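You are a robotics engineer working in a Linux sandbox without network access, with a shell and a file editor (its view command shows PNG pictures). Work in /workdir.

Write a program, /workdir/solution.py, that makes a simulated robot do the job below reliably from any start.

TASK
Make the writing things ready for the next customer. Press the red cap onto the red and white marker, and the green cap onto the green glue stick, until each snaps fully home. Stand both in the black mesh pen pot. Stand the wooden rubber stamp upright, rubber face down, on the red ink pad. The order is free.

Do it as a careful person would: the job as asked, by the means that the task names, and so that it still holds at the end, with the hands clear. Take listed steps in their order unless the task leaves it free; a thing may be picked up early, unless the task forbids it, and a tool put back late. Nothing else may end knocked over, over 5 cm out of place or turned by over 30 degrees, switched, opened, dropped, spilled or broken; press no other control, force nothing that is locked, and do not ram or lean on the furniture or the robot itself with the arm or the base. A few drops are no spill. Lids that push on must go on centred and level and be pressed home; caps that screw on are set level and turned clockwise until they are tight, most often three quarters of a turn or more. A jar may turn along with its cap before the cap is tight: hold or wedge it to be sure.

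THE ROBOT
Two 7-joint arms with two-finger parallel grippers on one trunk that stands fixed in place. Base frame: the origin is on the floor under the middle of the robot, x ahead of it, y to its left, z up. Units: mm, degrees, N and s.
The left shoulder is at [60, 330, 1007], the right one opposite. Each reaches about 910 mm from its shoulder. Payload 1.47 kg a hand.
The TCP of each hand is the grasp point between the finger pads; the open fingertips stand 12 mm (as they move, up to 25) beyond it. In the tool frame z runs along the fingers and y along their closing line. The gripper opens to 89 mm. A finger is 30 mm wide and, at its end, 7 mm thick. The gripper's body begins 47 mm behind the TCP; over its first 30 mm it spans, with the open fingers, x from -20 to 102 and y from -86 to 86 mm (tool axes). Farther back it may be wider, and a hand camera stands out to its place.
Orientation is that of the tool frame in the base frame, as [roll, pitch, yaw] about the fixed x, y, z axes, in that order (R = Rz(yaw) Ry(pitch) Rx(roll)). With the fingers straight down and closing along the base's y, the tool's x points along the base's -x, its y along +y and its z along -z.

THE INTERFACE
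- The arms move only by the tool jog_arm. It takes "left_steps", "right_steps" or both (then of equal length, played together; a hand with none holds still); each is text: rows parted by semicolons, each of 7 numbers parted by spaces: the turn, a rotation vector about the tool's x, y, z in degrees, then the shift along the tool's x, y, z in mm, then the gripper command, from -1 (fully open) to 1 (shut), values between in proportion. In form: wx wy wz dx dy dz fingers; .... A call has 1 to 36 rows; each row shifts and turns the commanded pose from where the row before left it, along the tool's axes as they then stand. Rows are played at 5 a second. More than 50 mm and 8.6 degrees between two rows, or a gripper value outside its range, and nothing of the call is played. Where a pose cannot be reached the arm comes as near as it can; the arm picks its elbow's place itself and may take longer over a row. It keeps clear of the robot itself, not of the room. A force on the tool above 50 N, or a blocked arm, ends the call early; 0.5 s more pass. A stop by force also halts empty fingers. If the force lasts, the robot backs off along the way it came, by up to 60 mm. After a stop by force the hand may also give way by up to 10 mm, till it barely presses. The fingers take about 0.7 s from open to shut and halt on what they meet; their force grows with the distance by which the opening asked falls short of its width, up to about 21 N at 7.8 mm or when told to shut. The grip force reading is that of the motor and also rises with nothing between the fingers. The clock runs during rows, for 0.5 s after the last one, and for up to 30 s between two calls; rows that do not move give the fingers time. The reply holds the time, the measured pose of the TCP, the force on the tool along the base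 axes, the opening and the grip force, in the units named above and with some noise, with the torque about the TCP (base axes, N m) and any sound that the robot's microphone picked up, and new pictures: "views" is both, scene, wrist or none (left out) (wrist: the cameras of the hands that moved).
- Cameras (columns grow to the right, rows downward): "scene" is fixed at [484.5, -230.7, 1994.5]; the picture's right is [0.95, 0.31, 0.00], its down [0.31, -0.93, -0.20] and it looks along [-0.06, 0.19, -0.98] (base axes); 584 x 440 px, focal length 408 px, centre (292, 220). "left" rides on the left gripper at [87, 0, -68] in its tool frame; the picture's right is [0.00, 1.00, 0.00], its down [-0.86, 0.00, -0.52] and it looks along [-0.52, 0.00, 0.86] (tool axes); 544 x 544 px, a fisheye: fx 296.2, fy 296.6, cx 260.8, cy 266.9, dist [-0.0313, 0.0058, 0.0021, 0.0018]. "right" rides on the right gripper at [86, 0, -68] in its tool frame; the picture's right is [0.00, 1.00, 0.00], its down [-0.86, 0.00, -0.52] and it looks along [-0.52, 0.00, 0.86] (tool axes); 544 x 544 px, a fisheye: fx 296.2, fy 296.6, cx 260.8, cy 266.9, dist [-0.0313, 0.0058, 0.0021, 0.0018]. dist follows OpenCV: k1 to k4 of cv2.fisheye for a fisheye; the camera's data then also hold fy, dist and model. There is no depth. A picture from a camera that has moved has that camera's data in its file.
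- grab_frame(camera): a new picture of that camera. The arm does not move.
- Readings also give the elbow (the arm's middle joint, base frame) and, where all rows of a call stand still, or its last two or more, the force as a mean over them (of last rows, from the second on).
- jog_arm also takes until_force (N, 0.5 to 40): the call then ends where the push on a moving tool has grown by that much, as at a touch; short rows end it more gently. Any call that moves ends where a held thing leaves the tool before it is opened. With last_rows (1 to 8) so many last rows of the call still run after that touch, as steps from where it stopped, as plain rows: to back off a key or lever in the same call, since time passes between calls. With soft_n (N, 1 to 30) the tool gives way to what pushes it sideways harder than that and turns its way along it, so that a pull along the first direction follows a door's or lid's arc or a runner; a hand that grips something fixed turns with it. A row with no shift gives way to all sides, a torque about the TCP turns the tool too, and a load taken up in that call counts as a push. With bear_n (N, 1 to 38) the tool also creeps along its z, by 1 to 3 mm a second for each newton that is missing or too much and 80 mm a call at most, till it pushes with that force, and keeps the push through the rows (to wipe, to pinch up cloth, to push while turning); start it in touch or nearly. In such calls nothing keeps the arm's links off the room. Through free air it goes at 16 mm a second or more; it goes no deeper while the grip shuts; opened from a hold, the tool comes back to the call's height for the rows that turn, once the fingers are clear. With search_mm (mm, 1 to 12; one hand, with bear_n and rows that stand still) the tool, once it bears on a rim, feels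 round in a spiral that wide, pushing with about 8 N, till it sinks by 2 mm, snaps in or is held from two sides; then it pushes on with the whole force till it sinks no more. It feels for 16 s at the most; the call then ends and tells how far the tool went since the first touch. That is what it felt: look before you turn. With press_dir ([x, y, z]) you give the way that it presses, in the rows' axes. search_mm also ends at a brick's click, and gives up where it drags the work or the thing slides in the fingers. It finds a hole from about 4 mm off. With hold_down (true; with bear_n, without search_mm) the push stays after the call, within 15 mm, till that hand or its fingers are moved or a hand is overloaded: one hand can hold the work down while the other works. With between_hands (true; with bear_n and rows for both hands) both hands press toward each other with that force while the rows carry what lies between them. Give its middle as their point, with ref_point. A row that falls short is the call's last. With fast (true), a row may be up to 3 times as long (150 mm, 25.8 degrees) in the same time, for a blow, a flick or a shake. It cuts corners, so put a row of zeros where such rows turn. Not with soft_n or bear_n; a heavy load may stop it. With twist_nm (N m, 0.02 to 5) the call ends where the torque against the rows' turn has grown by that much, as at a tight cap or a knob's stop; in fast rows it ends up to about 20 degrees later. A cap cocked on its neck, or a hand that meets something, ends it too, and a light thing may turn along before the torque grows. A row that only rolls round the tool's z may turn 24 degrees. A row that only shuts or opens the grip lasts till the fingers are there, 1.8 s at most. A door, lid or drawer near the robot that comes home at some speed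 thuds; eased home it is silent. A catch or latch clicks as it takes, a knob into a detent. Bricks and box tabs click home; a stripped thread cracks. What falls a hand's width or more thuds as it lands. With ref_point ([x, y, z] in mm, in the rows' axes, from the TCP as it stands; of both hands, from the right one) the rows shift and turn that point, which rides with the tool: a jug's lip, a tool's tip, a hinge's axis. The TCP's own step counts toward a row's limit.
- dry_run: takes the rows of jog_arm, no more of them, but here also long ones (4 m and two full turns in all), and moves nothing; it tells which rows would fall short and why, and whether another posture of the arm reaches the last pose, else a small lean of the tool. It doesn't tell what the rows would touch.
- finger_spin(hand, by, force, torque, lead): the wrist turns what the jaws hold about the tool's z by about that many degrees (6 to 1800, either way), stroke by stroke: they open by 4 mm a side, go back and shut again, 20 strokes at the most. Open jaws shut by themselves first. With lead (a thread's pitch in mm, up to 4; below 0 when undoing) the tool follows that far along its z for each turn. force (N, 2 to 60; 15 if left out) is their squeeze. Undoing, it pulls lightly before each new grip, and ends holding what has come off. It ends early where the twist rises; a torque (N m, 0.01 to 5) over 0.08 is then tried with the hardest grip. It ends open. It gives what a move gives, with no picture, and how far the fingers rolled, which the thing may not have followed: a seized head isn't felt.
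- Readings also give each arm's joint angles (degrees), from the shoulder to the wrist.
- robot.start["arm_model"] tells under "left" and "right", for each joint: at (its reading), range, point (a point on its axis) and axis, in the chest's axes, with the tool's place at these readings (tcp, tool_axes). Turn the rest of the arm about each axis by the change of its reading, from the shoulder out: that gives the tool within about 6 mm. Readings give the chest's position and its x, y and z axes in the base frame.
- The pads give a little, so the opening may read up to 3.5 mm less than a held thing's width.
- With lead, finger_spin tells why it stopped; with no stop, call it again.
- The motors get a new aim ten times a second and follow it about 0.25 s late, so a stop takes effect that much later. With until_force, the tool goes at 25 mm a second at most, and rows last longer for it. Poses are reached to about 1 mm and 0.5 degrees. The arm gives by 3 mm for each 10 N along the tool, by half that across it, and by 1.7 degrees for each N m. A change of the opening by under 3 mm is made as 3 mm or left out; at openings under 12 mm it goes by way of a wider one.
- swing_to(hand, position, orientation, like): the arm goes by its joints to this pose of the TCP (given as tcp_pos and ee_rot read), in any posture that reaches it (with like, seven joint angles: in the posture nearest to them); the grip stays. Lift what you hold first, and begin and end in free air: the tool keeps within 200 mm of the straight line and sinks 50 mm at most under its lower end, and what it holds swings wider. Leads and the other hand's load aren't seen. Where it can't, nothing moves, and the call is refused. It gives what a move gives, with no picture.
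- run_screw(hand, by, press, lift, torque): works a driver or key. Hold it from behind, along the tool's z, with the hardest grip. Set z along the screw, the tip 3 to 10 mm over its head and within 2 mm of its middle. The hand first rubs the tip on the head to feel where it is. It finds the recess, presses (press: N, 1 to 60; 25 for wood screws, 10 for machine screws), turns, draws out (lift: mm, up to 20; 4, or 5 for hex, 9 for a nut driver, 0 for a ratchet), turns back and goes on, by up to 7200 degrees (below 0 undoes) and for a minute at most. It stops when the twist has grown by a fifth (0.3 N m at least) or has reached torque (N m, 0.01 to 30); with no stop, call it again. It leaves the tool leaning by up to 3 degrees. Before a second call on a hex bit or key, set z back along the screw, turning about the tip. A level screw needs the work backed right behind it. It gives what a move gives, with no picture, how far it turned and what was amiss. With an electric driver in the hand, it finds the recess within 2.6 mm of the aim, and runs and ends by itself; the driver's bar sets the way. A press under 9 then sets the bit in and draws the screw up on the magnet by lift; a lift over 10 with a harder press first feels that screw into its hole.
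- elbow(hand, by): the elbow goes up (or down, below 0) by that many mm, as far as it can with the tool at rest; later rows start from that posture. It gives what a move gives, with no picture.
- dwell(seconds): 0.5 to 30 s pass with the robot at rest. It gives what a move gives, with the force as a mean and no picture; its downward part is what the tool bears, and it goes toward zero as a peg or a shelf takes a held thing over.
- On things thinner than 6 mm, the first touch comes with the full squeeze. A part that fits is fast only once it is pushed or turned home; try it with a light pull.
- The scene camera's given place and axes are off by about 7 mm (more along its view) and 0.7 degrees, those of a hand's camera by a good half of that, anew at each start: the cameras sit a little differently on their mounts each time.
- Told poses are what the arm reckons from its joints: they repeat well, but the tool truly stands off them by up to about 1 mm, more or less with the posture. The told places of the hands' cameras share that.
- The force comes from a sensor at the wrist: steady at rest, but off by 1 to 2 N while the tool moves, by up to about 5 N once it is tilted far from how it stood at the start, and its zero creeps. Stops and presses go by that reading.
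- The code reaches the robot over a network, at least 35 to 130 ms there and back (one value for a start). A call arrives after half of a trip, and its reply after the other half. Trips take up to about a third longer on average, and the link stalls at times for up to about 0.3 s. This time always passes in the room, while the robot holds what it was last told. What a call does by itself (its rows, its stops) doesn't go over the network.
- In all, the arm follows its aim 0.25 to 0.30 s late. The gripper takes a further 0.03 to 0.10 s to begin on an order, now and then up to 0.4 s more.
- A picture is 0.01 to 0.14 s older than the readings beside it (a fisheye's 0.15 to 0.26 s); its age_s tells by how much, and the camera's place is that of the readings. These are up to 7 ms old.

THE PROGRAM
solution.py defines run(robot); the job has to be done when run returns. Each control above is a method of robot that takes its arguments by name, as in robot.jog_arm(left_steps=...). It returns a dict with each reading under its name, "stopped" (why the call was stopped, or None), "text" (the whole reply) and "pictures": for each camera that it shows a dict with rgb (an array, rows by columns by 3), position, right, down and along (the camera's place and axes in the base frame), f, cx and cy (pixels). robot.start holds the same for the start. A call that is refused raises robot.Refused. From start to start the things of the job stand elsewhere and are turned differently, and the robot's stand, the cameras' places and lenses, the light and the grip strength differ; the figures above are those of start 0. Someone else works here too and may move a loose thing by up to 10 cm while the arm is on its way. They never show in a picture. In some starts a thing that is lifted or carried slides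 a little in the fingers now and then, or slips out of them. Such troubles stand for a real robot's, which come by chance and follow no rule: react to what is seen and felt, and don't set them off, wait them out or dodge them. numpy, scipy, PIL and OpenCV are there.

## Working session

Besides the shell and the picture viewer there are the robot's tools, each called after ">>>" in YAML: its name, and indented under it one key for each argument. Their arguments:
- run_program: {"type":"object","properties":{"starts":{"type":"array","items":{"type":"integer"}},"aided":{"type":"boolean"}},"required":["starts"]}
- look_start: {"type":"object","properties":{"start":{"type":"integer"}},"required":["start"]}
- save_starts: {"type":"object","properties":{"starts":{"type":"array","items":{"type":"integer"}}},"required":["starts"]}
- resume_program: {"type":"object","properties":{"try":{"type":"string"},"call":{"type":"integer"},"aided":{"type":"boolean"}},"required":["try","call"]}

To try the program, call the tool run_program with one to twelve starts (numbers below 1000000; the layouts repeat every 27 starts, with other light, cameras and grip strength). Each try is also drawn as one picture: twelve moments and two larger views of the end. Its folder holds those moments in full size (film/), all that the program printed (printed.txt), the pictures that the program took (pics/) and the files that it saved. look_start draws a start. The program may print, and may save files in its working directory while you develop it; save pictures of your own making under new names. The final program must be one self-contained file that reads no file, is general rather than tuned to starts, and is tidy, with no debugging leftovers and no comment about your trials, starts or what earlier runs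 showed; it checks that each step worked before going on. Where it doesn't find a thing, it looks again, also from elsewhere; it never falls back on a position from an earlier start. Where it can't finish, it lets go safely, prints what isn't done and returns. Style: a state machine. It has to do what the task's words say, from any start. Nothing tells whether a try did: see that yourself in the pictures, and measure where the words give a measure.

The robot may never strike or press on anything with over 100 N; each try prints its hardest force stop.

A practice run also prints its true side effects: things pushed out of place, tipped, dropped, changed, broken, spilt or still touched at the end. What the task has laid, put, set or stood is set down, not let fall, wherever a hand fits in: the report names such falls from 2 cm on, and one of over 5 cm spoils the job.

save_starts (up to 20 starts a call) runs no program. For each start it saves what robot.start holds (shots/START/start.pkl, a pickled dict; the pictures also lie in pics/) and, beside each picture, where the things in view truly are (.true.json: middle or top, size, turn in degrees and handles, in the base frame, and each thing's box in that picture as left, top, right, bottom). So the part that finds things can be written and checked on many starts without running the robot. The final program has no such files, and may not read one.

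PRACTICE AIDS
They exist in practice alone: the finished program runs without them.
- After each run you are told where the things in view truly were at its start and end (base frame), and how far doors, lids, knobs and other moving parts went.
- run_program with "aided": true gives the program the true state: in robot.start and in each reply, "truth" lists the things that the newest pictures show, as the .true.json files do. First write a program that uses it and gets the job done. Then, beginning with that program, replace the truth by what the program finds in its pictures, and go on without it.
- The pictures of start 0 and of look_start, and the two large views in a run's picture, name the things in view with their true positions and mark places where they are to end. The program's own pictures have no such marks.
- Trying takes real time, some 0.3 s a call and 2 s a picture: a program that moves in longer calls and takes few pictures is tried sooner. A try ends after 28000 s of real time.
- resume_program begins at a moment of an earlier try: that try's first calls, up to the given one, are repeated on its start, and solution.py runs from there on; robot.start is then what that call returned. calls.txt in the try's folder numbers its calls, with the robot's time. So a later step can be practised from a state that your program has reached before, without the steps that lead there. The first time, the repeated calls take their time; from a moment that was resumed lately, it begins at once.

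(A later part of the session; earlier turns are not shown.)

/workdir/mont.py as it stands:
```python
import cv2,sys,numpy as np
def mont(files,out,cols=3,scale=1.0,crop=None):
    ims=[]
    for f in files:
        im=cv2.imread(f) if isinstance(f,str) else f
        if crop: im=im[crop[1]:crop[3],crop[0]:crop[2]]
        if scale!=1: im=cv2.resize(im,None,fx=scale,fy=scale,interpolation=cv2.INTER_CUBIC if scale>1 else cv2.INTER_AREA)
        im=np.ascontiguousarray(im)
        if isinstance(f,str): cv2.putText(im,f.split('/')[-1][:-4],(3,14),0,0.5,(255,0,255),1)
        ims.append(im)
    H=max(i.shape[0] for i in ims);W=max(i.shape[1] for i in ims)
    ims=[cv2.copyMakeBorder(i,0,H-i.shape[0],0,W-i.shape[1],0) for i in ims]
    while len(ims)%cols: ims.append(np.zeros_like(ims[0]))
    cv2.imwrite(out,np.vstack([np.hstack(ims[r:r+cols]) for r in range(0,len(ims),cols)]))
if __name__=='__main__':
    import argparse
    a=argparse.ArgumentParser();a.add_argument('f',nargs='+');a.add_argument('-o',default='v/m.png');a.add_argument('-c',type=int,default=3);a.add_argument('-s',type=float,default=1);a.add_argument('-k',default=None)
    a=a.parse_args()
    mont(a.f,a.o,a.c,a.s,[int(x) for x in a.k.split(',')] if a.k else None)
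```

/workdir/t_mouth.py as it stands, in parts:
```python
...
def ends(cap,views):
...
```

>>> run_program:
  starts: [84,85,86,87,88,89,90,91,92,93,94,95]

```text
start 84: the program ran to its end; ended at 422 s after 250 calls; force stops 0; side effects: none; picture: runs/036_start84/film.png
truly, at the start (base frame, mm): marker middle [437.0, 150.0, 919.0], turned -90.0 degrees; pen pot middle [525.0, -227.0, 959.0], turned 111.0 degrees; glue stick middle [532.0, -113.0, 954.0], turned -160.0 degrees; rubber stamp middle [550.0, -49.0, 949.0], turned 150.0 degrees; ink pad middle [578.0, 41.0, 917.0], turned -5.0 degrees; marker cap middle [420.0, 250.0, 932.0], turned -90.0 degrees; glue stick cap middle [430.0, -200.0, 925.0], turned -90.0 degrees; ink pad lid middle [585.0, 113.0, 936.0], turned to 150.0 degrees (shut 0.0, open 150.0); scribbled gift card middle [645.0, 180.0, 910.0], turned -102.0 degrees; gift card middle [640.0, 310.0, 910.0], turned -88.0 degrees; receipt card middle [655.0, -160.0, 910.0], turned -94.0 degrees
truly, at the end (base frame, mm): marker middle [507.0, -237.0, 978.0], turned 104.0 degrees; pen pot middle [525.0, -227.0, 959.0], turned 111.0 degrees; glue stick middle [532.0, -222.0, 958.0], turned -156.0 degrees; rubber stamp middle [579.0, 41.0, 963.0], turned 173.0 degrees; ink pad middle [578.0, 41.0, 917.0], turned -5.0 degrees; marker cap middle [507.0, -237.0, 1027.0], turned 139.0 degrees; glue stick cap middle [532.0, -222.0, 996.0], turned -102.0 degrees; box lid middle [675.0, 460.0, 1005.0], turned -86.0 degrees; bell plunger middle [660.0, -360.0, 966.0], slid to -0.0 (shut 0.0, open 4.0); gift box middle [675.0, 460.0, 958.0], turned -86.0 degrees; desk bell middle [660.0, -360.0, 933.0], turned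 -90.0 degrees; gift card middle [640.0, 310.0, 910.0], turned -88.0 degrees
truly, parts that move: ink pad lid turns from 0 (shut) to 150 (open) degrees: 150 at the start, 150 to 150 on the way, 150 at the end; bell plunger slides from 0 (shut) to 4 (open) mm: -0 at the start, -0 to -0 on the way, -0 at the end; candy scale tare button slides from 0 (shut) to 2 (open) mm: -0 at the start, -0 to -0 on the way, -0 at the end; toy car front wheels turns from 0 (shut) to 360 (open) degrees: -0 at the start, -0 to -0 on the way, -0 at the end; spray bottle trigger turns from 0 (shut) to 20 (open) degrees: -0 at the start, -0 to -0 on the way, -0 at the end
The writing things are ready.

start 85: the program ran to its end; ended at 444 s after 257 calls; force stops 0; side effects: none; picture: runs/036_start85/film.png
truly, at the start (base frame, mm): marker middle [437.0, 150.0, 919.0], turned -90.0 degrees; pen pot middle [389.0, 17.0, 959.0], turned 150.0 degrees; glue stick middle [427.0, -281.0, 954.0], turned -106.0 degrees; rubber stamp middle [917.0, -190.0, 949.0], turned 37.0 degrees; ink pad middle [571.0, -20.0, 917.0], turned -81.0 degrees; glue stick cap middle [430.0, -200.0, 925.0], turned -90.0 degrees; marker cap middle [420.0, 250.0, 932.0], turned -90.0 degrees
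truly, at the end (base frame, mm): marker middle [372.0, 7.0, 977.0], turned -82.0 degrees; pen pot middle [389.0, 17.0, 959.0], turned 151.0 degrees; glue stick middle [398.0, 21.0, 958.0], turned -83.0 degrees; rubber stamp middle [572.0, -20.0, 963.0], turned 89.0 degrees; ink pad middle [571.0, -20.0, 917.0], turned -82.0 degrees; box lid middle [675.0, 460.0, 1005.0], turned -86.0 degrees; bell plunger middle [660.0, -360.0, 966.0], slid to -0.0 (shut 0.0, open 4.0); gift box middle [675.0, 460.0, 958.0], turned -86.0 degrees; desk bell middle [660.0, -360.0, 933.0], turned -90.0 degrees; gift card middle [640.0, 310.0, 910.0], turned -88.0 degrees
truly, parts that move: candy scale tare button slides from 0 (shut) to 2 (open) mm: -0 at the start, -0 to -0 on the way, -0 at the end; ink pad lid turns from 0 (shut) to 150 (open) degrees: 150 at the start, 150 to 150 on the way, 150 at the end; toy car front wheels turns from 0 (shut) to 360 (open) degrees: -0 at the start, -0 to -0 on the way, -0 at the end; bell plunger slides from 0 (shut) to 4 (open) mm: -0 at the start, -0 to -0 on the way, -0 at the end; spray bottle trigger turns from 0 (shut) to 20 (open) degrees: -0 at the start, -0 to -0 on the way, -0 at the end
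The writing things are ready.

start 86: the program ran to its end; ended at 418 s after 250 calls; force stops 0; side effects: none; picture: runs/036_start86/film.png
truly, at the start (base frame, mm): marker middle [437.0, 200.0, 919.0], turned -90.0 degrees; pen pot middle [546.0, 81.0, 959.0], turned -138.0 degrees; glue stick middle [477.0, -224.0, 954.0], turned -138.0 degrees; rubber stamp middle [870.0, -194.0, 949.0], turned -155.0 degrees; ink pad middle [565.0, -189.0, 917.0], turned 3.0 degrees; glue stick cap middle [430.0, -150.0, 925.0], turned -90.0 degrees; marker cap middle [420.0, 300.0, 932.0], turned -90.0 degrees; ink pad lid middle [561.0, -117.0, 936.0], turned to 150.0 degrees (shut 0.0, open 150.0)
truly, at the end (base frame, mm): marker middle [558.0, 102.0, 978.0], turned 73.0 degrees; pen pot middle [546.0, 81.0, 959.0], turned -138.0 degrees; glue stick middle [542.0, 79.0, 958.0], turned -127.0 degrees; rubber stamp middle [564.0, -190.0, 963.0], turned -164.0 degrees; ink pad middle [565.0, -189.0, 917.0], turned 3.0 degrees; box lid middle [675.0, 510.0, 1005.0], turned -86.0 degrees; bell plunger middle [660.0, -310.0, 966.0], slid to -0.0 (shut 0.0, open 4.0); gift box middle [675.0, 510.0, 958.0], turned -86.0 degrees; gift card middle [640.0, 360.0, 910.0], turned -88.0 degrees; marker cap middle [558.0, 102.0, 1027.0], turned -130.0 degrees; desk bell middle [660.0, -310.0, 933.0], turned -90.0 degrees
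truly, parts that move: ink pad lid turns from 0 (shut) to 150 (open) degrees: 150 at the start, 150 to 150 on the way, 150 at the end; bell plunger slides from 0 (shut) to 4 (open) mm: -0 at the start, -0 to -0 on the way, -0 at the end; candy scale tare button slides from 0 (shut) to 2 (open) mm: -0 at the start, -0 to -0 on the way, -0 at the end; spray bottle trigger turns from 0 (shut) to 20 (open) degrees: -0 at the start, -0 to -0 on the way, -0 at the end; top right unit drawer slides from 0 (shut) to 475 (open) mm: 0 at the start, 0 to 0 on the way, 0 at the end
The writing things are ready.

start 87: the program ran to its end; ended at 429 s after 248 calls; force stops 0; side effects: none; picture: runs/036_start87/film.png
truly, at the start (base frame, mm): marker middle [437.0, 200.0, 919.0], turned -90.0 degrees; pen pot middle [387.0, 49.0, 959.0], turned -34.0 degrees; glue stick middle [550.0, -238.0, 954.0], turned 25.0 degrees; rubber stamp middle [570.0, -77.0, 949.0], turned 106.0 degrees; ink pad middle [679.0, -7.0, 917.0], turned 78.0 degrees; glue stick cap middle [430.0, -150.0, 925.0], turned -90.0 degrees; marker cap middle [420.0, 300.0, 932.0], turned -90.0 degrees
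truly, at the end (base frame, mm): marker middle [370.0, 37.0, 977.0], turned 56.0 degrees; pen pot middle [387.0, 49.0, 959.0], turned -34.0 degrees; glue stick middle [393.0, 53.0, 958.0], turned 48.0 degrees; rubber stamp middle [681.0, -6.0, 963.0], turned 77.0 degrees; ink pad middle [679.0, -7.0, 917.0], turned 78.0 degrees; box lid middle [675.0, 510.0, 1005.0], turned -86.0 degrees; bell plunger middle [660.0, -310.0, 966.0], slid to -0.0 (shut 0.0, open 4.0); gift box middle [675.0, 510.0, 958.0], turned -86.0 degrees; gift card middle [640.0, 360.0, 910.0], turned -88.0 degrees; desk bell middle [660.0, -310.0, 933.0], turned -90.0 degrees
truly, parts that move: bell plunger slides from 0 (shut) to 4 (open) mm: -0 at the start, -0 to -0 on the way, -0 at the end; ink pad lid turns from 0 (shut) to 150 (open) degrees: 150 at the start, 150 to 150 on the way, 150 at the end; candy scale tare button slides from 0 (shut) to 2 (open) mm: -0 at the start, -0 to -0 on the way, -0 at the end; top right unit drawer slides from 0 (shut) to 475 (open) mm: 0 at the start, 0 to 0 on the way, 0 at the end; spray bottle trigger turns from 0 (shut) to 20 (open) degrees: -0 at the start, -0 to -0 on the way, -0 at the end
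The writing things are ready.

start 88: the program ran to its end; ended at 490 s after 287 calls; force stops 0; side effects: none; picture: runs/036_start88/film.png
truly, at the start (base frame, mm): marker middle [698.0, 222.0, 919.0], turned -135.0 degrees; pen pot middle [525.0, -93.0, 959.0], turned 136.0 degrees; glue stick middle [702.0, 46.0, 954.0], turned -153.0 degrees; rubber stamp middle [723.0, -262.0, 949.0], turned 90.0 degrees; ink pad middle [645.0, -27.0, 917.0], turned -85.0 degrees; glue stick cap middle [445.0, -21.0, 925.0], turned -135.0 degrees; bell plunger middle [495.0, -297.0, 966.0], slid to -0.0 (shut 0.0, open 4.0)
truly, at the end (base frame, mm): marker middle [508.0, -102.0, 977.0], turned -119.0 degrees; pen pot middle [525.0, -93.0, 959.0], turned 136.0 degrees; glue stick middle [533.0, -88.0, 958.0], turned -172.0 degrees; rubber stamp middle [645.0, -29.0, 963.0], turned 95.0 degrees; ink pad middle [645.0, -27.0, 917.0], turned -85.0 degrees; bell plunger middle [495.0, -297.0, 966.0], slid to -0.0 (shut 0.0, open 4.0); tumbler middle [580.0, -396.0, 956.0], turned -135.0 degrees; desk bell middle [495.0, -297.0, 933.0], turned -135.0 degrees; marker cap middle [508.0, -102.0, 1027.0], turned -164.0 degrees; sponge middle [693.0, -467.0, 926.0]; glue stick cap middle [533.0, -88.0, 996.0], turned -168.0 degrees
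truly, parts that move: bell plunger slides from 0 (shut) to 4 (open) mm: -0 at the start, -0 to -0 on the way, -0 at the end; ink pad lid turns from 0 (shut) to 150 (open) degrees: 150 at the start, 150 to 150 on the way, 150 at the end; spray bottle trigger turns from 0 (shut) to 20 (open) degrees: -0 at the start, -0 to -0 on the way, -0 at the end; top right unit drawer slides from 0 (shut) to 475 (open) mm: 0 at the start, 0 to 0 on the way, 0 at the end; second right unit drawer slides from 0 (shut) to 475 (open) mm: 0 at the start, 0 to 0 on the way, 0 at the end
The writing things are ready.

start 89: the program ran to its end; ended at 507 s after 294 calls; force stops 0; side effects: none; picture: runs/036_start89/film.png
truly, at the start (base frame, mm): marker middle [437.0, 200.0, 919.0], turned -90.0 degrees; pen pot middle [401.0, -65.0, 959.0], turned 118.0 degrees; glue stick middle [554.0, -32.0, 954.0], turned 2.0 degrees; rubber stamp middle [777.0, 33.0, 949.0], turned -116.0 degrees; ink pad middle [670.0, -20.0, 917.0], turned -8.0 degrees; glue stick cap middle [430.0, -150.0, 925.0], turned -90.0 degrees; marker cap middle [420.0, 300.0, 932.0], turned -90.0 degrees; bell plunger middle [660.0, -310.0, 966.0], slid to -0.0 (shut 0.0, open 4.0); receipt card middle [655.0, -110.0, 910.0], turned -94.0 degrees; desk bell middle [660.0, -310.0, 933.0], turned -90.0 degrees; scribbled gift card middle [645.0, 230.0, 910.0], turned -102.0 degrees
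truly, at the end (base frame, mm): marker middle [459.0, -82.0, 977.0], turned 101.0 degrees; pen pot middle [476.0, -74.0, 959.0], turned 118.0 degrees; glue stick middle [484.0, -69.0, 958.0], turned 3.0 degrees; rubber stamp middle [670.0, -21.0, 963.0], turned 177.0 degrees; ink pad middle [670.0, -20.0, 917.0], turned -8.0 degrees; box lid middle [675.0, 510.0, 1005.0], turned -86.0 degrees; bell plunger middle [660.0, -310.0, 966.0], slid to -0.0 (shut 0.0, open 4.0); marker cap middle [459.0, -82.0, 1027.0], turned 133.0 degrees; gift box middle [675.0, 510.0, 958.0], turned -86.0 degrees; gift card middle [640.0, 360.0, 910.0], turned -88.0 degrees; desk bell middle [660.0, -310.0, 933.0], turned -90.0 degrees; glue stick cap middle [484.0, -69.0, 996.0], turned -162.0 degrees
truly, parts that move: bell plunger slides from 0 (shut) to 4 (open) mm: -0 at the start, -0 to -0 on the way, -0 at the end; ink pad lid turns from 0 (shut) to 150 (open) degrees: 150 at the start, 150 to 150 on the way, 150 at the end; candy scale tare button slides from 0 (shut) to 2 (open) mm: -0 at the start, -0 to -0 on the way, -0 at the end; toy car front wheels turns from 0 (shut) to 360 (open) degrees: -0 at the start, -0 to -0 on the way, -0 at the end; top right unit drawer slides from 0 (shut) to 475 (open) mm: 0 at the start, 0 to 0 on the way, 0 at the end
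Starting over from a fresh look: the pen pot seems to have been moved.
The writing things are ready.

start 90: the program ran to its end; ended at 441 s after 253 calls; force stops 0; side effects: none; picture: runs/036_start90/film.png
truly, at the start (base frame, mm): marker middle [698.0, 151.0, 919.0], turned -135.0 degrees; pen pot middle [583.0, 62.0, 959.0], turned -50.0 degrees; glue stick middle [535.0, -190.0, 954.0], turned 64.0 degrees; rubber stamp middle [795.0, -392.0, 949.0], turned -154.0 degrees; ink pad middle [730.0, -71.0, 917.0], turned 13.0 degrees; glue stick cap middle [445.0, -92.0, 925.0], turned -135.0 degrees; bell plunger middle [495.0, -368.0, 966.0], slid to -0.0 (shut 0.0, open 4.0); desk bell middle [495.0, -368.0, 933.0], turned -135.0 degrees
truly, at the end (base frame, mm): marker middle [567.0, 70.0, 977.0], turned 72.0 degrees; pen pot middle [584.0, 60.0, 959.0], turned -52.0 degrees; glue stick middle [592.0, 54.0, 958.0], turned 82.0 degrees; rubber stamp middle [731.0, -71.0, 963.0], turned -158.0 degrees; ink pad middle [730.0, -71.0, 917.0], turned 13.0 degrees; bell plunger middle [495.0, -368.0, 966.0], slid to -0.0 (shut 0.0, open 4.0); desk bell middle [495.0, -368.0, 933.0], turned -135.0 degrees; tumbler middle [580.0, -467.0, 956.0], turned -135.0 degrees; sponge middle [693.0, -537.0, 926.0]
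truly, parts that move: bell plunger slides from 0 (shut) to 4 (open) mm: -0 at the start, -0 to -0 on the way, -0 at the end; ink pad lid turns from 0 (shut) to 150 (open) degrees: 150 at the start, 150 to 150 on the way, 150 at the end; top right unit drawer slides from 0 (shut) to 475 (open) mm: 0 at the start, 0 to 0 on the way, 0 at the end; second right unit drawer slides from 0 (shut) to 475 (open) mm: 0 at the start, 0 to 0 on the way, 0 at the end
The writing things are ready.

start 91: the program ran to its end; ended at 424 s after 252 calls; force stops 0; side effects: none; picture: runs/036_start91/film.png
truly, at the start (base frame, mm): marker middle [487.0, 150.0, 919.0], turned -90.0 degrees; pen pot middle [533.0, -36.0, 959.0], turned -77.0 degrees; glue stick middle [429.0, 70.0, 954.0], turned 82.0 degrees; rubber stamp middle [781.0, 0.0, 949.0], turned -79.0 degrees; ink pad middle [667.0, 48.0, 917.0], turned 94.0 degrees; glue stick cap middle [480.0, -200.0, 925.0], turned -90.0 degrees; ink pad lid middle [595.0, 43.0, 936.0], turned to 150.0 degrees (shut 0.0, open 150.0); marker cap middle [470.0, 250.0, 932.0], turned -90.0 degrees; receipt card middle [705.0, -160.0, 910.0], turned -94.0 degrees
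truly, at the end (base frame, mm): marker middle [554.0, -24.0, 977.0], turned -154.0 degrees; pen pot middle [533.0, -36.0, 959.0], turned -77.0 degrees; glue stick middle [527.0, -39.0, 958.0], turned 66.0 degrees; rubber stamp middle [668.0, 49.0, 963.0], turned -87.0 degrees; ink pad middle [667.0, 48.0, 917.0], turned 94.0 degrees; box lid middle [725.0, 460.0, 1005.0], turned -86.0 degrees; bell plunger middle [710.0, -360.0, 966.0], slid to -0.0 (shut 0.0, open 4.0); gift box middle [725.0, 460.0, 958.0], turned -86.0 degrees
truly, parts that move: ink pad lid turns from 0 (shut) to 150 (open) degrees: 150 at the start, 150 to 150 on the way, 150 at the end; bell plunger slides from 0 (shut) to 4 (open) mm: -0 at the start, -0 to -0 on the way, -0 at the end; candy scale tare button slides from 0 (shut) to 2 (open) mm: -0 at the start, -0 to -0 on the way, -0 at the end; top right unit drawer slides from 0 (shut) to 475 (open) mm: 0 at the start, 0 to 0 on the way, 0 at the end
The writing things are ready.

start 92: the program ran to its end; ended at 596 s after 346 calls; force stops 0; side effects: none; picture: runs/036_start92/film.png
truly, at the start (base frame, mm): marker middle [437.0, 100.0, 919.0], turned -90.0 degrees; pen pot middle [379.0, 16.0, 959.0], turned -18.0 degrees; glue stick middle [549.0, -367.0, 954.0], turned -137.0 degrees; rubber stamp middle [798.0, -256.0, 949.0], turned 145.0 degrees; ink pad middle [582.0, -75.0, 917.0], turned 175.0 degrees; marker cap middle [420.0, 200.0, 932.0], turned -90.0 degrees; glue stick cap middle [430.0, -250.0, 925.0], turned -90.0 degrees
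truly, at the end (base frame, mm): marker middle [359.0, 4.0, 977.0], turned -53.0 degrees; pen pot middle [379.0, 16.0, 959.0], turned -18.0 degrees; glue stick middle [387.0, 20.0, 958.0], turned -100.0 degrees; rubber stamp middle [583.0, -75.0, 963.0], turned 165.0 degrees; ink pad middle [582.0, -75.0, 917.0], turned 175.0 degrees; box lid middle [675.0, 410.0, 1005.0], turned -86.0 degrees; bell plunger middle [660.0, -410.0, 966.0], slid to -0.0 (shut 0.0, open 4.0); gift box middle [675.0, 410.0, 958.0], turned -86.0 degrees; desk bell middle [660.0, -410.0, 933.0], turned -90.0 degrees; gift card middle [640.0, 260.0, 910.0], turned -88.0 degrees
truly, parts that move: bell plunger slides from 0 (shut) to 4 (open) mm: -0 at the start, -0 to -0 on the way, -0 at the end; toy car front wheels turns from 0 (shut) to 360 (open) degrees: -0 at the start, -0 to -0 on the way, -0 at the end; candy scale tare button slides from 0 (shut) to 2 (open) mm: -0 at the start, -0 to -0 on the way, -0 at the end; ink pad lid turns from 0 (shut) to 150 (open) degrees: 150 at the start, 150 to 150 on the way, 150 at the end; top right unit drawer slides from 0 (shut) to 475 (open) mm: 0 at the start, 0 to 0 on the way, 0 at the end; toy car rear wheels turns from 0 (shut) to 360 (open) degrees: -0 at the start, -0 to -0 on the way, -0 at the end; spray bottle trigger turns from 0 (shut) to 20 (open) degrees: -0 at the start, -0 to -0 on the way, -0 at the end
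Starting over from a fresh look: the right arm stopped: stopped in row 4 (right hand): the held thing left the tool; the commanded pose is now the measured one.
The writing things are ready.

start 93: the program ran to its end; ended at 411 s after 250 calls; force stops 0; side effects: none; picture: runs/036_start93/film.png
truly, at the start (base frame, mm): marker middle [487.0, 200.0, 919.0], turned -90.0 degrees; pen pot middle [540.0, 108.0, 959.0], turned 108.0 degrees; glue stick middle [419.0, -189.0, 954.0], turned -57.0 degrees; rubber stamp middle [711.0, -218.0, 949.0], turned 64.0 degrees; ink pad middle [681.0, 7.0, 917.0], turned -119.0 degrees; marker cap middle [470.0, 300.0, 932.0], turned -90.0 degrees; glue stick cap middle [480.0, -150.0, 925.0], turned -90.0 degrees
truly, at the end (base frame, mm): marker middle [523.0, 118.0, 977.0], turned -135.0 degrees; pen pot middle [540.0, 108.0, 959.0], turned 108.0 degrees; glue stick middle [549.0, 104.0, 958.0], turned -26.0 degrees; rubber stamp middle [682.0, 8.0, 963.0], turned 67.0 degrees; ink pad middle [681.0, 7.0, 917.0], turned -119.0 degrees; marker cap middle [523.0, 118.0, 1027.0], turned 130.0 degrees; box lid middle [725.0, 510.0, 1005.0], turned -86.0 degrees; bell plunger middle [710.0, -310.0, 966.0], slid to -0.0 (shut 0.0, open 4.0); glue stick cap middle [549.0, 104.0, 996.0], turned -152.0 degrees
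truly, parts that move: bell plunger slides from 0 (shut) to 4 (open) mm: -0 at the start, -0 to -0 on the way, -0 at the end; ink pad lid turns from 0 (shut) to 150 (open) degrees: 150 at the start, 150 to 150 on the way, 150 at the end; candy scale tare button slides from 0 (shut) to 2 (open) mm: -0 at the start, -0 to -0 on the way, -0 at the end; top right unit drawer slides from 0 (shut) to 475 (open) mm: 0 at the start, 0 to 0 on the way, 0 at the end; second right unit drawer slides from 0 (shut) to 475 (open) mm: 0 at the start, 0 to 0 on the way, 0 at the end
The writing things are ready.

start 94: the program ran to its end; ended at 433 s after 257 calls; force stops 0; side effects: none; picture: runs/036_start94/film.png
truly, at the start (base frame, mm): marker middle [437.0, 150.0, 919.0], turned -90.0 degrees; pen pot middle [411.0, -36.0, 959.0], turned -97.0 degrees; glue stick middle [447.0, -293.0, 954.0], turned -94.0 degrees; rubber stamp middle [919.0, -211.0, 949.0], turned -44.0 degrees; ink pad middle [638.0, -9.0, 917.0], turned -171.0 degrees; glue stick cap middle [430.0, -200.0, 925.0], turned -90.0 degrees; marker cap middle [420.0, 250.0, 932.0], turned -90.0 degrees
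truly, at the end (base frame, mm): marker middle [398.0, -54.0, 977.0], turned 132.0 degrees; pen pot middle [411.0, -36.0, 959.0], turned -97.0 degrees; glue stick middle [415.0, -29.0, 958.0], turned -44.0 degrees; rubber stamp middle [638.0, -10.0, 963.0], turned 7.0 degrees; ink pad middle [638.0, -9.0, 917.0], turned -171.0 degrees; box lid middle [675.0, 460.0, 1005.0], turned -86.0 degrees; bell plunger middle [660.0, -360.0, 966.0], slid to -0.0 (shut 0.0, open 4.0); gift box middle [675.0, 460.0, 958.0], turned -86.0 degrees; desk bell middle [660.0, -360.0, 933.0], turned -90.0 degrees; gift card middle [640.0, 310.0, 910.0], turned -88.0 degrees; marker cap middle [398.0, -54.0, 1027.0], turned 167.0 degrees
truly, parts that move: candy scale tare button slides from 0 (shut) to 2 (open) mm: -0 at the start, -0 to -0 on the way, -0 at the end; toy car front wheels turns from 0 (shut) to 360 (open) degrees: -0 at the start, -0 to -0 on the way, -0 at the end; ink pad lid turns from 0 (shut) to 150 (open) degrees: 150 at the start, 150 to 150 on the way, 150 at the end; bell plunger slides from 0 (shut) to 4 (open) mm: -0 at the start, -0 to -0 on the way, -0 at the end; spray bottle trigger turns from 0 (shut) to 20 (open) degrees: -0 at the start, -0 to -0 on the way, -0 at the end
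The writing things are ready.

start 95: the program ran to its end; ended at 643 s after 383 calls; force stops 0; side effects: none; picture: runs/036_start95/film.png
truly, at the start (base frame, mm): marker middle [387.0, 150.0, 919.0], turned -90.0 degrees; pen pot middle [410.0, -72.0, 959.0], turned 66.0 degrees; glue stick middle [519.0, -334.0, 954.0], turned -28.0 degrees; rubber stamp middle [720.0, -168.0, 949.0], turned 37.0 degrees; ink pad middle [600.0, -21.0, 917.0], turned 26.0 degrees; ink pad lid middle [569.0, 44.0, 936.0], turned to 150.0 degrees (shut 0.0, open 150.0); glue stick cap middle [380.0, -200.0, 925.0], turned -90.0 degrees; marker cap middle [370.0, 250.0, 932.0], turned -90.0 degrees; scribbled gift card middle [595.0, 180.0, 910.0], turned -102.0 degrees
truly, at the end (base frame, mm): marker middle [392.0, -82.0, 977.0], turned -45.0 degrees; pen pot middle [410.0, -72.0, 959.0], turned 66.0 degrees; glue stick middle [418.0, -67.0, 958.0], turned 9.0 degrees; rubber stamp middle [600.0, -19.0, 963.0], turned 24.0 degrees; ink pad middle [600.0, -21.0, 917.0], turned 26.0 degrees; box lid middle [625.0, 460.0, 1005.0], turned -86.0 degrees; bell plunger middle [610.0, -360.0, 966.0], slid to -0.0 (shut 0.0, open 4.0); gift box middle [625.0, 460.0, 958.0], turned -86.0 degrees; desk bell middle [610.0, -360.0, 933.0], turned -90.0 degrees; gift card middle [590.0, 310.0, 910.0], turned -88.0 degrees; marker cap middle [392.0, -82.0, 1027.0], turned -83.0 degrees; glue stick cap middle [418.0, -67.0, 996.0], turned -161.0 degrees
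truly, parts that move: ink pad lid turns from 0 (shut) to 150 (open) degrees: 150 at the start, 150 to 150 on the way, 150 at the end; bell plunger slides from 0 (shut) to 4 (open) mm: -0 at the start, -0 to -0 on the way, -0 at the end; candy scale tare button slides from 0 (shut) to 2 (open) mm: -0 at the start, -0 to -0 on the way, -0 at the end; toy car front wheels turns from 0 (shut) to 360 (open) degrees: -0 at the start, -0 to -0 on the way, -0 at the end; spray bottle trigger turns from 0 (shut) to 20 (open) degrees: -0 at the start, -0 to -0 on the way, -0 at the end; top right unit drawer slides from 0 (shut) to 475 (open) mm: 0 at the start, 0 to 0 on the way, 0 at the end
Starting over from a fresh look: the left arm stopped: stopped in row 21 (left hand): the held thing left the tool; the commanded pose is now the measured one.
Starting over from a fresh look: the red cap did not come to rest as expected.
The writing things are ready.
```

```bash
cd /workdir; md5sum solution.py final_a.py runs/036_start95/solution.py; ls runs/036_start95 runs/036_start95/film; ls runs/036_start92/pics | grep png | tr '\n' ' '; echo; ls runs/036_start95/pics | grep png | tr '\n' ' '
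```

```text
119ea2a64976b3b0262a5a8e60729bf2  solution.py
119ea2a64976b3b0262a5a8e60729bf2  final_a.py
119ea2a64976b3b0262a5a8e60729bf2  runs/036_start95/solution.py
runs/036_start95:
calls.txt
film
film.png
pics
printed.txt
solution.py

runs/036_start95/film:
00_0s.png
01_26s.png
02_50s.png
03_97s.png
04_126s.png
05_159s.png
06_215s.png
07_272s.png
08_338s.png
09_422s.png
10_523s.png
11_643s.png
000_left.png 000_right.png 000_scene.png 009_left.png 013_left.png 017_left.png 020_left.png 027_right.png 031_right.png 034_right.png 038_right.png 048_right.png 051_right.png 060_right.png 065_right.png 074_right.png 080_right.png 084_right.png 092_right.png 102_left.png 106_left.png 109_left.png 113_left.png 119_right.png 122_right.png 125_right.png 129_right.png 137_right.png 140_right.png 148_right.png 153_right.png 161_right.png 166_right.png 169_right.png 177_right.png 181_right.png 208_right.png 211_right.png 217_right.png 222_right.png 231_right.png 237_right.png 240_right.png 246_right.png 251_right.png 259_right.png 267_left.png 270_left.png 276_left.png 281_left.png 288_left.png 293_left.png 296_left.png 304_left.png 308_left.png 336_left.png 339_left.png 344_left.png 348_left.png 357_left.png 362_left.png 365_left.png 369_left.png 372_left.png 377_right.png 380_right.png 383_right.png 386_right.png 
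000_left.png 000_right.png 000_scene.png 009_left.png 013_left.png 017_left.png 020_left.png 027_right.png 031_right.png 034_right.png 038_right.png 048_right.png 051_right.png 060_right.png 065_right.png 074_right.png 080_right.png 084_right.png 092_right.png 097_right.png 129_right.png 133_right.png 138_right.png 143_right.png 152_right.png 157_right.png 161_right.png 168_right.png 173_right.png 183_right.png 192_left.png 195_left.png 202_left.png 213_left.png 216_left.png 219_left.png 222_left.png 228_right.png 231_right.png 234_right.png 237_right.png 245_right.png 248_right.png 255_right.png 259_right.png 270_right.png 278_right.png 294_left.png 297_left.png 301_left.png 304_left.png 309_right.png 312_right.png 315_right.png 319_right.png 326_right.png 329_right.png 337_right.png 341_right.png 372_right.png 375_right.png 382_right.png 386_right.png 395_right.png 401_left.png 404_left.png 408_left.png 411_left.png 416_right.png 419_right.png 422_right.png 425_right.png 
```

View /workdir/runs/036_start95/film.png

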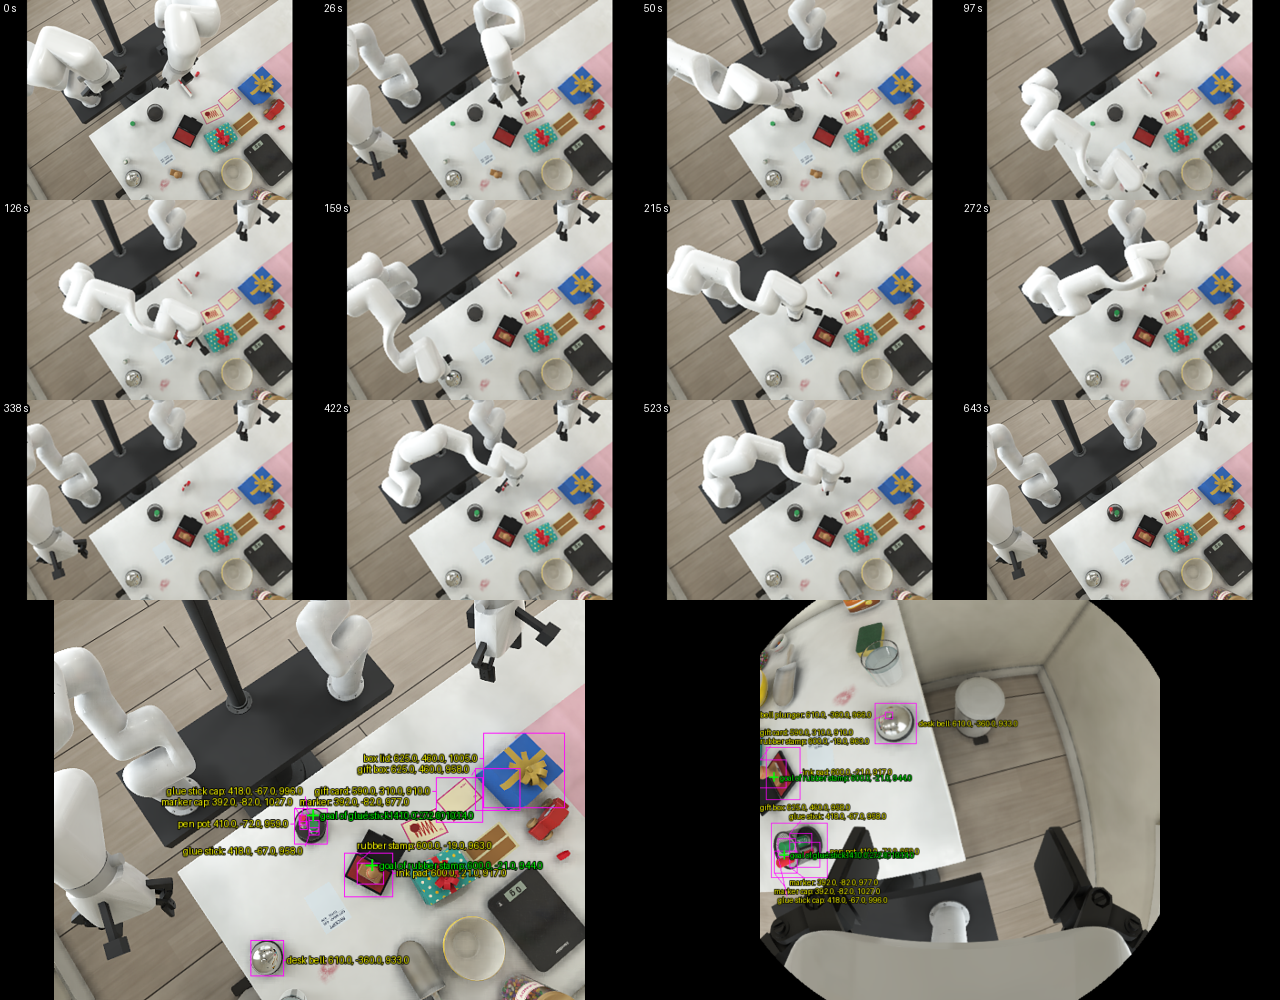

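```bash
cd /workdir; python3 - <<'EOF'
import cv2,numpy as np,glob,os
def tile(p,s=400):
    im=cv2.resize(cv2.imread(p),(s,s),interpolation=cv2.INTER_AREA); cv2.putText(im,p.split('/')[1][4:]+' '+os.path.basename(p),(5,18),0,0.55,(0,255,255),2); return im
a=[f'runs/036_start92/pics/{n}.png' for n in ('084_right','092_right','125_right','129_right')]
b=[f'runs/036_start95/pics/{n}.png' for n in ('202_left','219_left','248_right','255_right','259_right','270_right','278_right','301_left')]
T=[tile(p) for p in a+b]
cv2.imwrite('v/retries.png',np.vstack([np.hstack(T[i:i+4]) for i in range(0,12,4)]))
T=[tile(sorted(glob.glob(f'runs/036_start{n}/pics/*_right.png'))[-2]) for n in range(84,96)]
cv2.imwrite('v/ends.png',np.vstack([np.hstack(T[i:i+4]) for i in range(0,12,4)]))
EOF
```

```text
(no output)
```

View /workdir/v/retries.png

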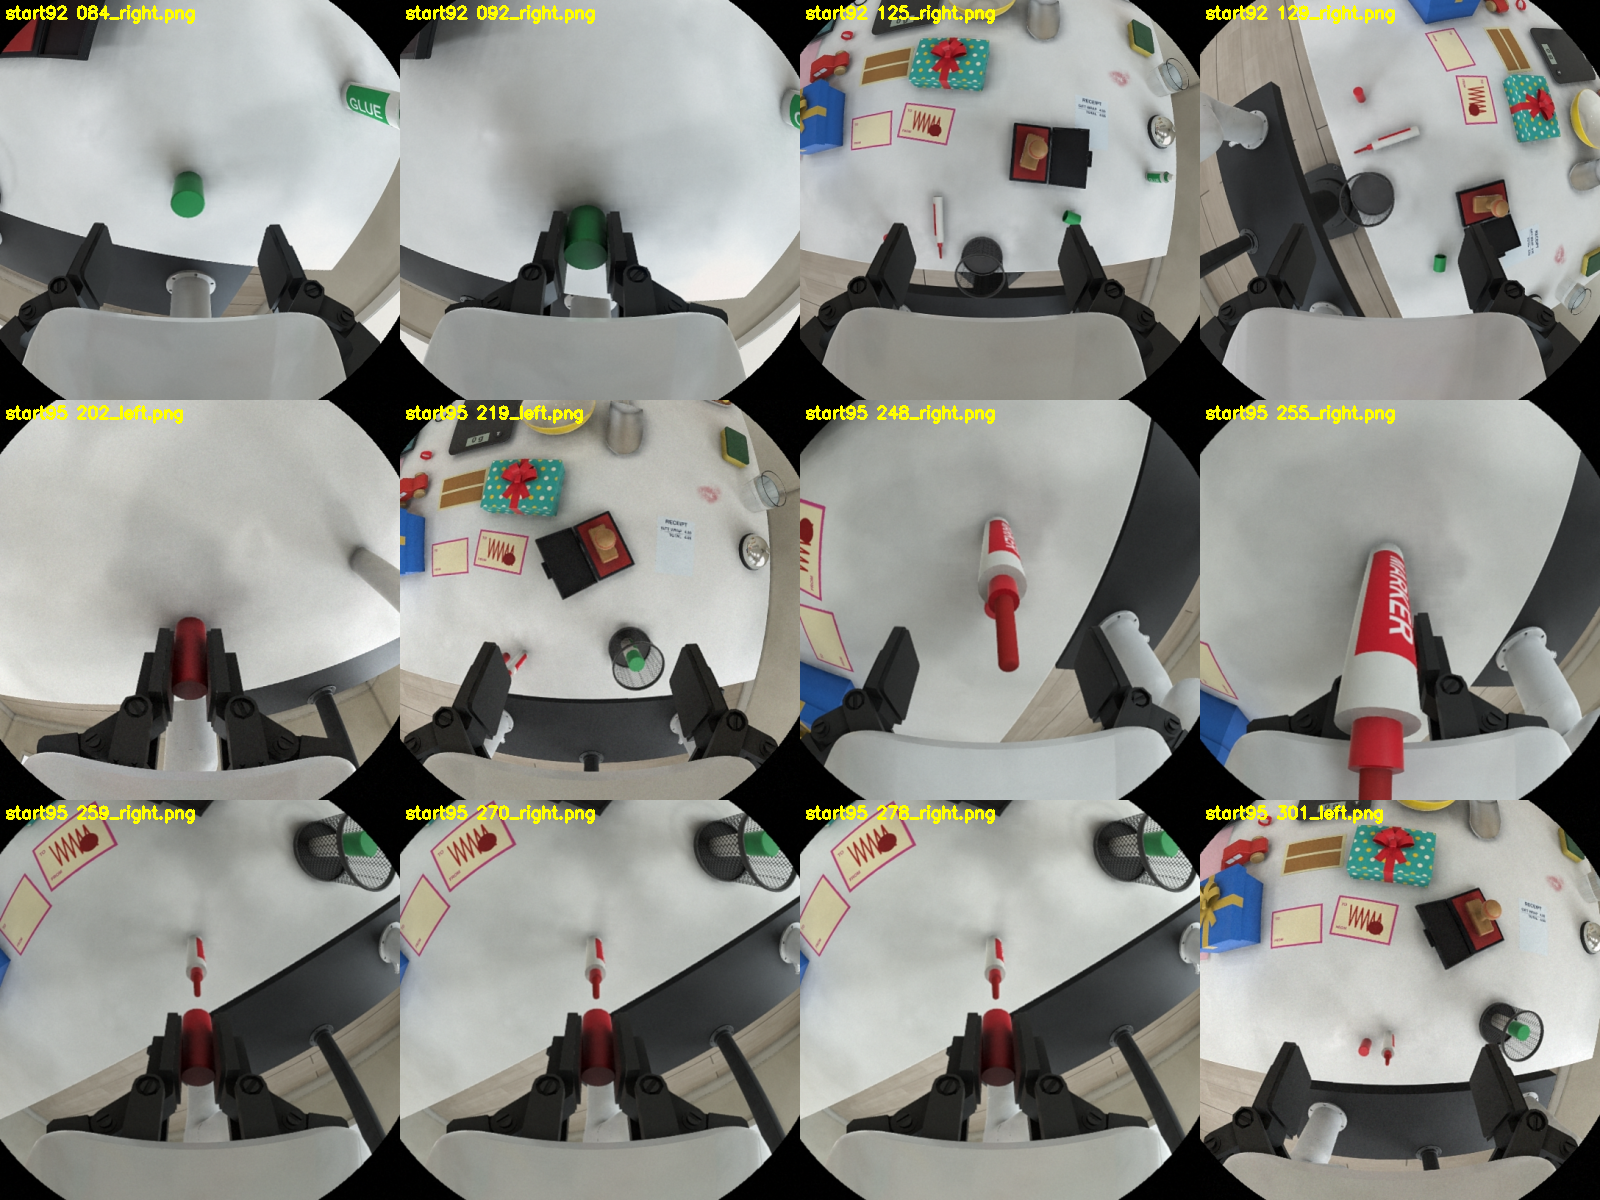

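View /workdir/v/ends.png

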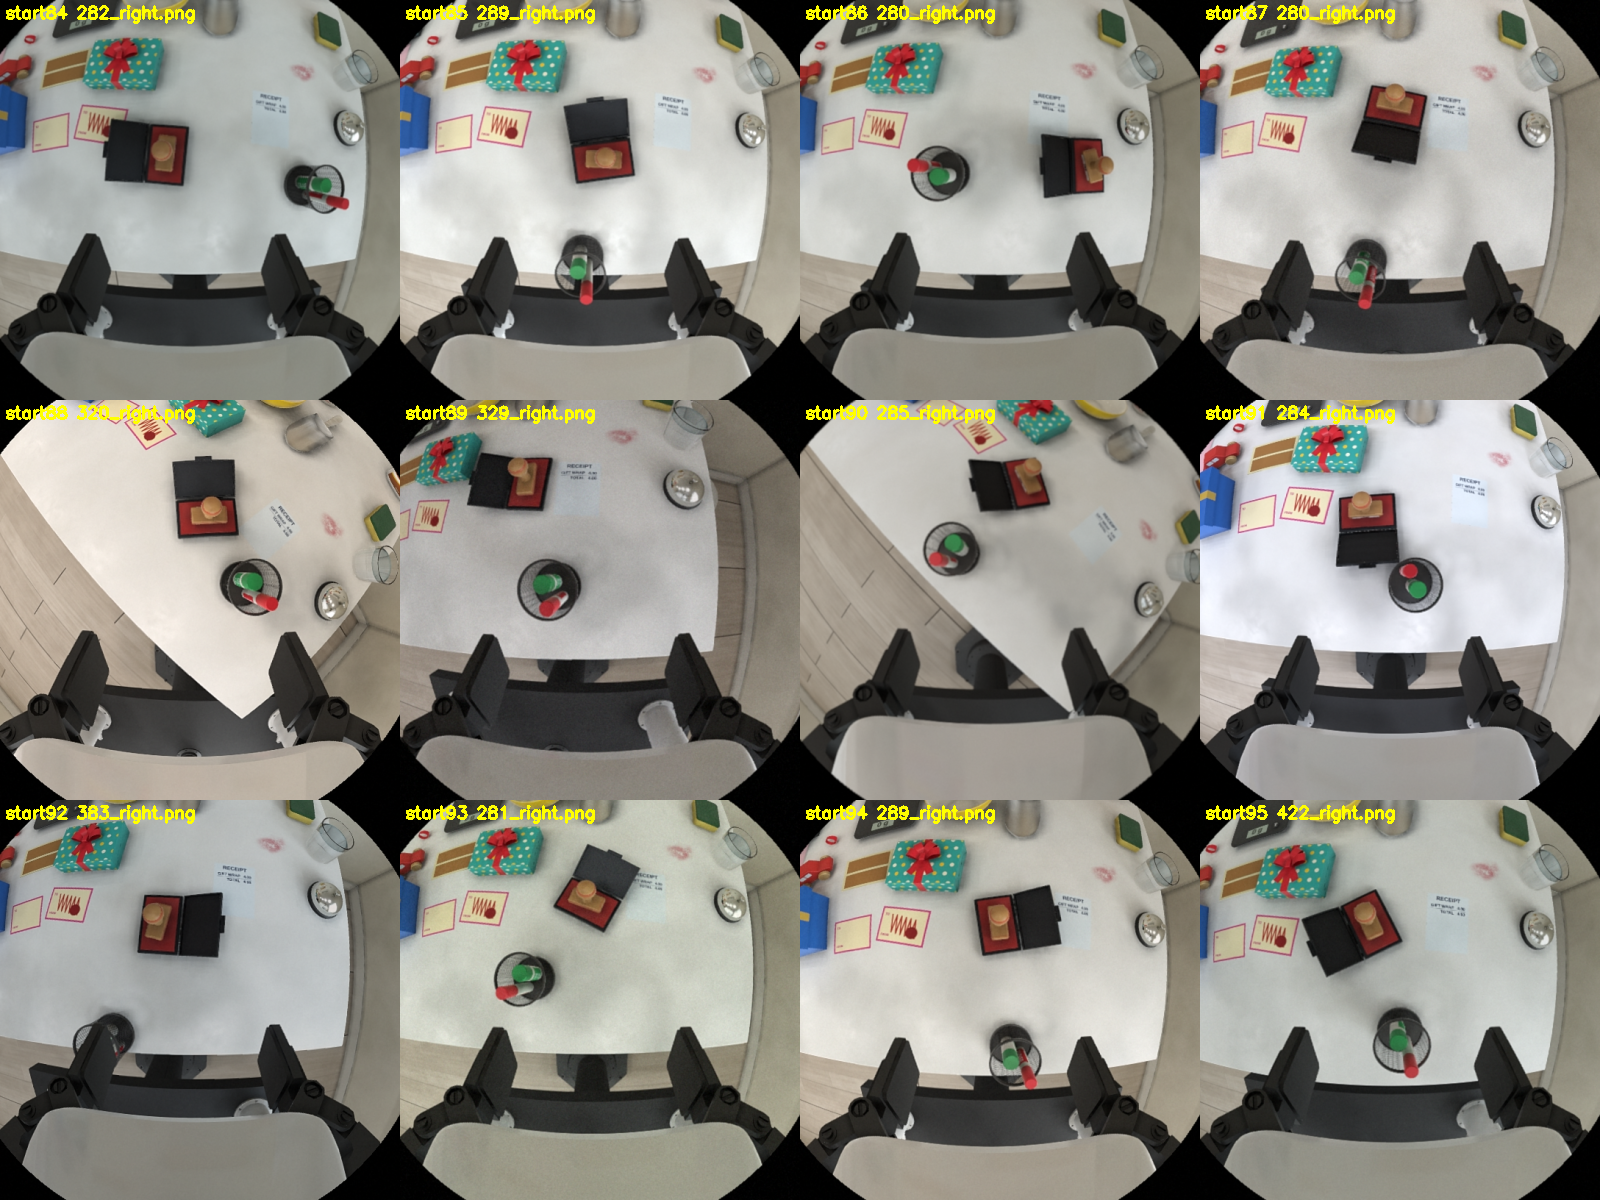

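```bash
cd /workdir; sed -n 1,200p dev.py | grep -n -A22 'class Run' ; cat runs/036_start95/pics/259_right.json | head -c 700; echo; grep -n -A14 'def mkview' dev.py; awk '$1>=222 && $1<=262' runs/036_start95/calls.txt | tr '\n' ';'
```

```text
42:class Run:
43-    def __init__(s,name):
44-        s.dir=f'/workdir/runs/{name}'
45-        s.files=sorted([f for f in glob.glob(s.dir+'/pics/*.png') if not os.path.basename(f).startswith('000_')],key=lambda f:int(os.path.basename(f).split('_')[0]))
46-        s.meta=pickle.load(open(s.dir+'/shots.pkl','rb')) if os.path.exists(s.dir+'/shots.pkl') else None
47-    def pic(s,i):
48-        p=json.load(open(s.files[i][:-4]+'.json')); p['rgb']=cv2.imread(s.files[i])[:,:,::-1].copy(); return p
49-    def view(s,i,opening=None,last_error=False):
50-        if s.meta:
51-            m=s.meta[i]; err=[x for x in s.meta if x['side']==m['side']][-1]['error'] if last_error else m['error']
52-            return View(s.pic(i),m['tool'],m['opening'],err)
53-        side=s.files[i].split('_')[-1][:-4]; n=int(s.dir.split('start')[-1]); st=pickle.load(open(f'/workdir/shots/{n}/start.pkl','rb'))
54-        p0=st['pictures'][side]; R0=Rotation.from_euler('xyz',st[side+'_ee_rot'],degrees=True).as_matrix(); A0=np.array([p0[k] for k in ('right','down','along')])
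55-        p=s.pic(i); A=np.array([p[k] for k in ('right','down','along')]); R=A.T@(A0@R0); at=np.array(p['position'])-R@(R0.T@(np.array(p0['position'])-st[side+'_tcp_pos']))
56-        c=pickle.load(open('/workdir/cal012.pkl','rb')); c=c.get(n) or c.get(f'012_start{n}')
57-        return View(p,(at,R),opening or 88.7,c[side])
58-    def things(s,i): return {KINDS[n]:Thing(KINDS[n],f,a) for n,f,a in s.meta[i]['things']}
59-    def held(s,i):
60-        h=s.meta[i]['held']; return h and Thing(KINDS[h[0]],h[1],h[2]).carried_to(*s.meta[i]['tool'])
{"position": [462.0, 86.6, 1170.1], "right": [-0.5802, -0.8145, 0.0022], "down": [-0.695, 0.4964, 0.5203], "along": [-0.4248, 0.3003, -0.854], "f": 296.2, "cx": 260.8, "cy": 266.9, "fy": 296.6, "dist": [-0.0313, 0.0058, 0.0021, 0.0018], "model": "fisheye", "age_s": 0.216}
5:def mkview(l,err=np.zeros(3)):
6-    r=l['last']; s=l['cam']
7-    tool=(np.array(r[s+'_tcp_pos'],float),Rotation.from_euler('xyz',r[s+'_ee_rot'],degrees=True).as_matrix())
8-    return View(l['pic'],tool,r[s+'_grip_width'],err)
9-TN={'marker':MARKER.stick,'glue stick':GLUE.stick,'marker cap':MARKER.cap,'glue stick cap':GLUE.cap,'rubber stamp':STAMP,'ink pad':PAD,'pen pot':POT}
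10-def truething(t):
11-    k=TN[t['name']]; R=Rotation.from_euler('xyz',[-t['tilt'] if t['tilt']>3 else 0,0,t['yaw']+(180 if t['tilt']>3 else 0)],degrees=True).as_matrix()
12-    th=Thing(k,np.array(t['centre'])-R[:,2]*k.length/2,R)
13-    if t['tilt']<3 and abs(th.foot[2]-910)<1.1: th.foot[2]=910
14-    return th
15-def draw(view,things,scale=1,mask=True,crop=None,others=()):
16-    im=view.rgb[:,:,::-1].copy()
17-    if mask: im[(view.open==0)&(cv2.dilate(view.open,np.ones((3,3)))>0)]=(255,255,0)
18-    o=np.zeros(2)
19-    if crop is not None:
222 388.2 s jog_arm;223 389.4 s dwell;224 389.5 s grab_frame;225 390.6 s jog_arm;226 391.6 s jog_arm;227 392.6 s jog_arm;228 394.9 s jog_arm;229 396.6 s jog_arm;230 397.4 s jog_arm;231 398.4 s jog_arm;232 399.4 s jog_arm;233 400.6 s dwell;234 400.7 s grab_frame;235 401.8 s jog_arm;236 404.0 s jog_arm;237 405.6 s jog_arm;238 406.4 s jog_arm;239 407.5 s jog_arm;240 408.5 s jog_arm;241 409.6 s dwell;242 409.7 s grab_frame;243 410.8 s jog_arm;244 411.9 s jog_arm;245 412.9 s jog_arm;246 415.1 s jog_arm;247 416.8 s jog_arm;248 417.8 s jog_arm;249 421.8 s jog_arm;250 424.6 s jog_arm;251 426.4 s jog_arm;252 429.7 s jog_arm;253 431.3 s jog_arm;254 435.6 s jog_arm;255 437.2 s jog_arm;256 438.3 s dwell;257 438.4 s grab_frame;258 441.5 s jog_arm;259 442.6 s dwell;260 442.7 s grab_frame;261 445.4 s jog_arm;262 446.5 s dwell;
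```

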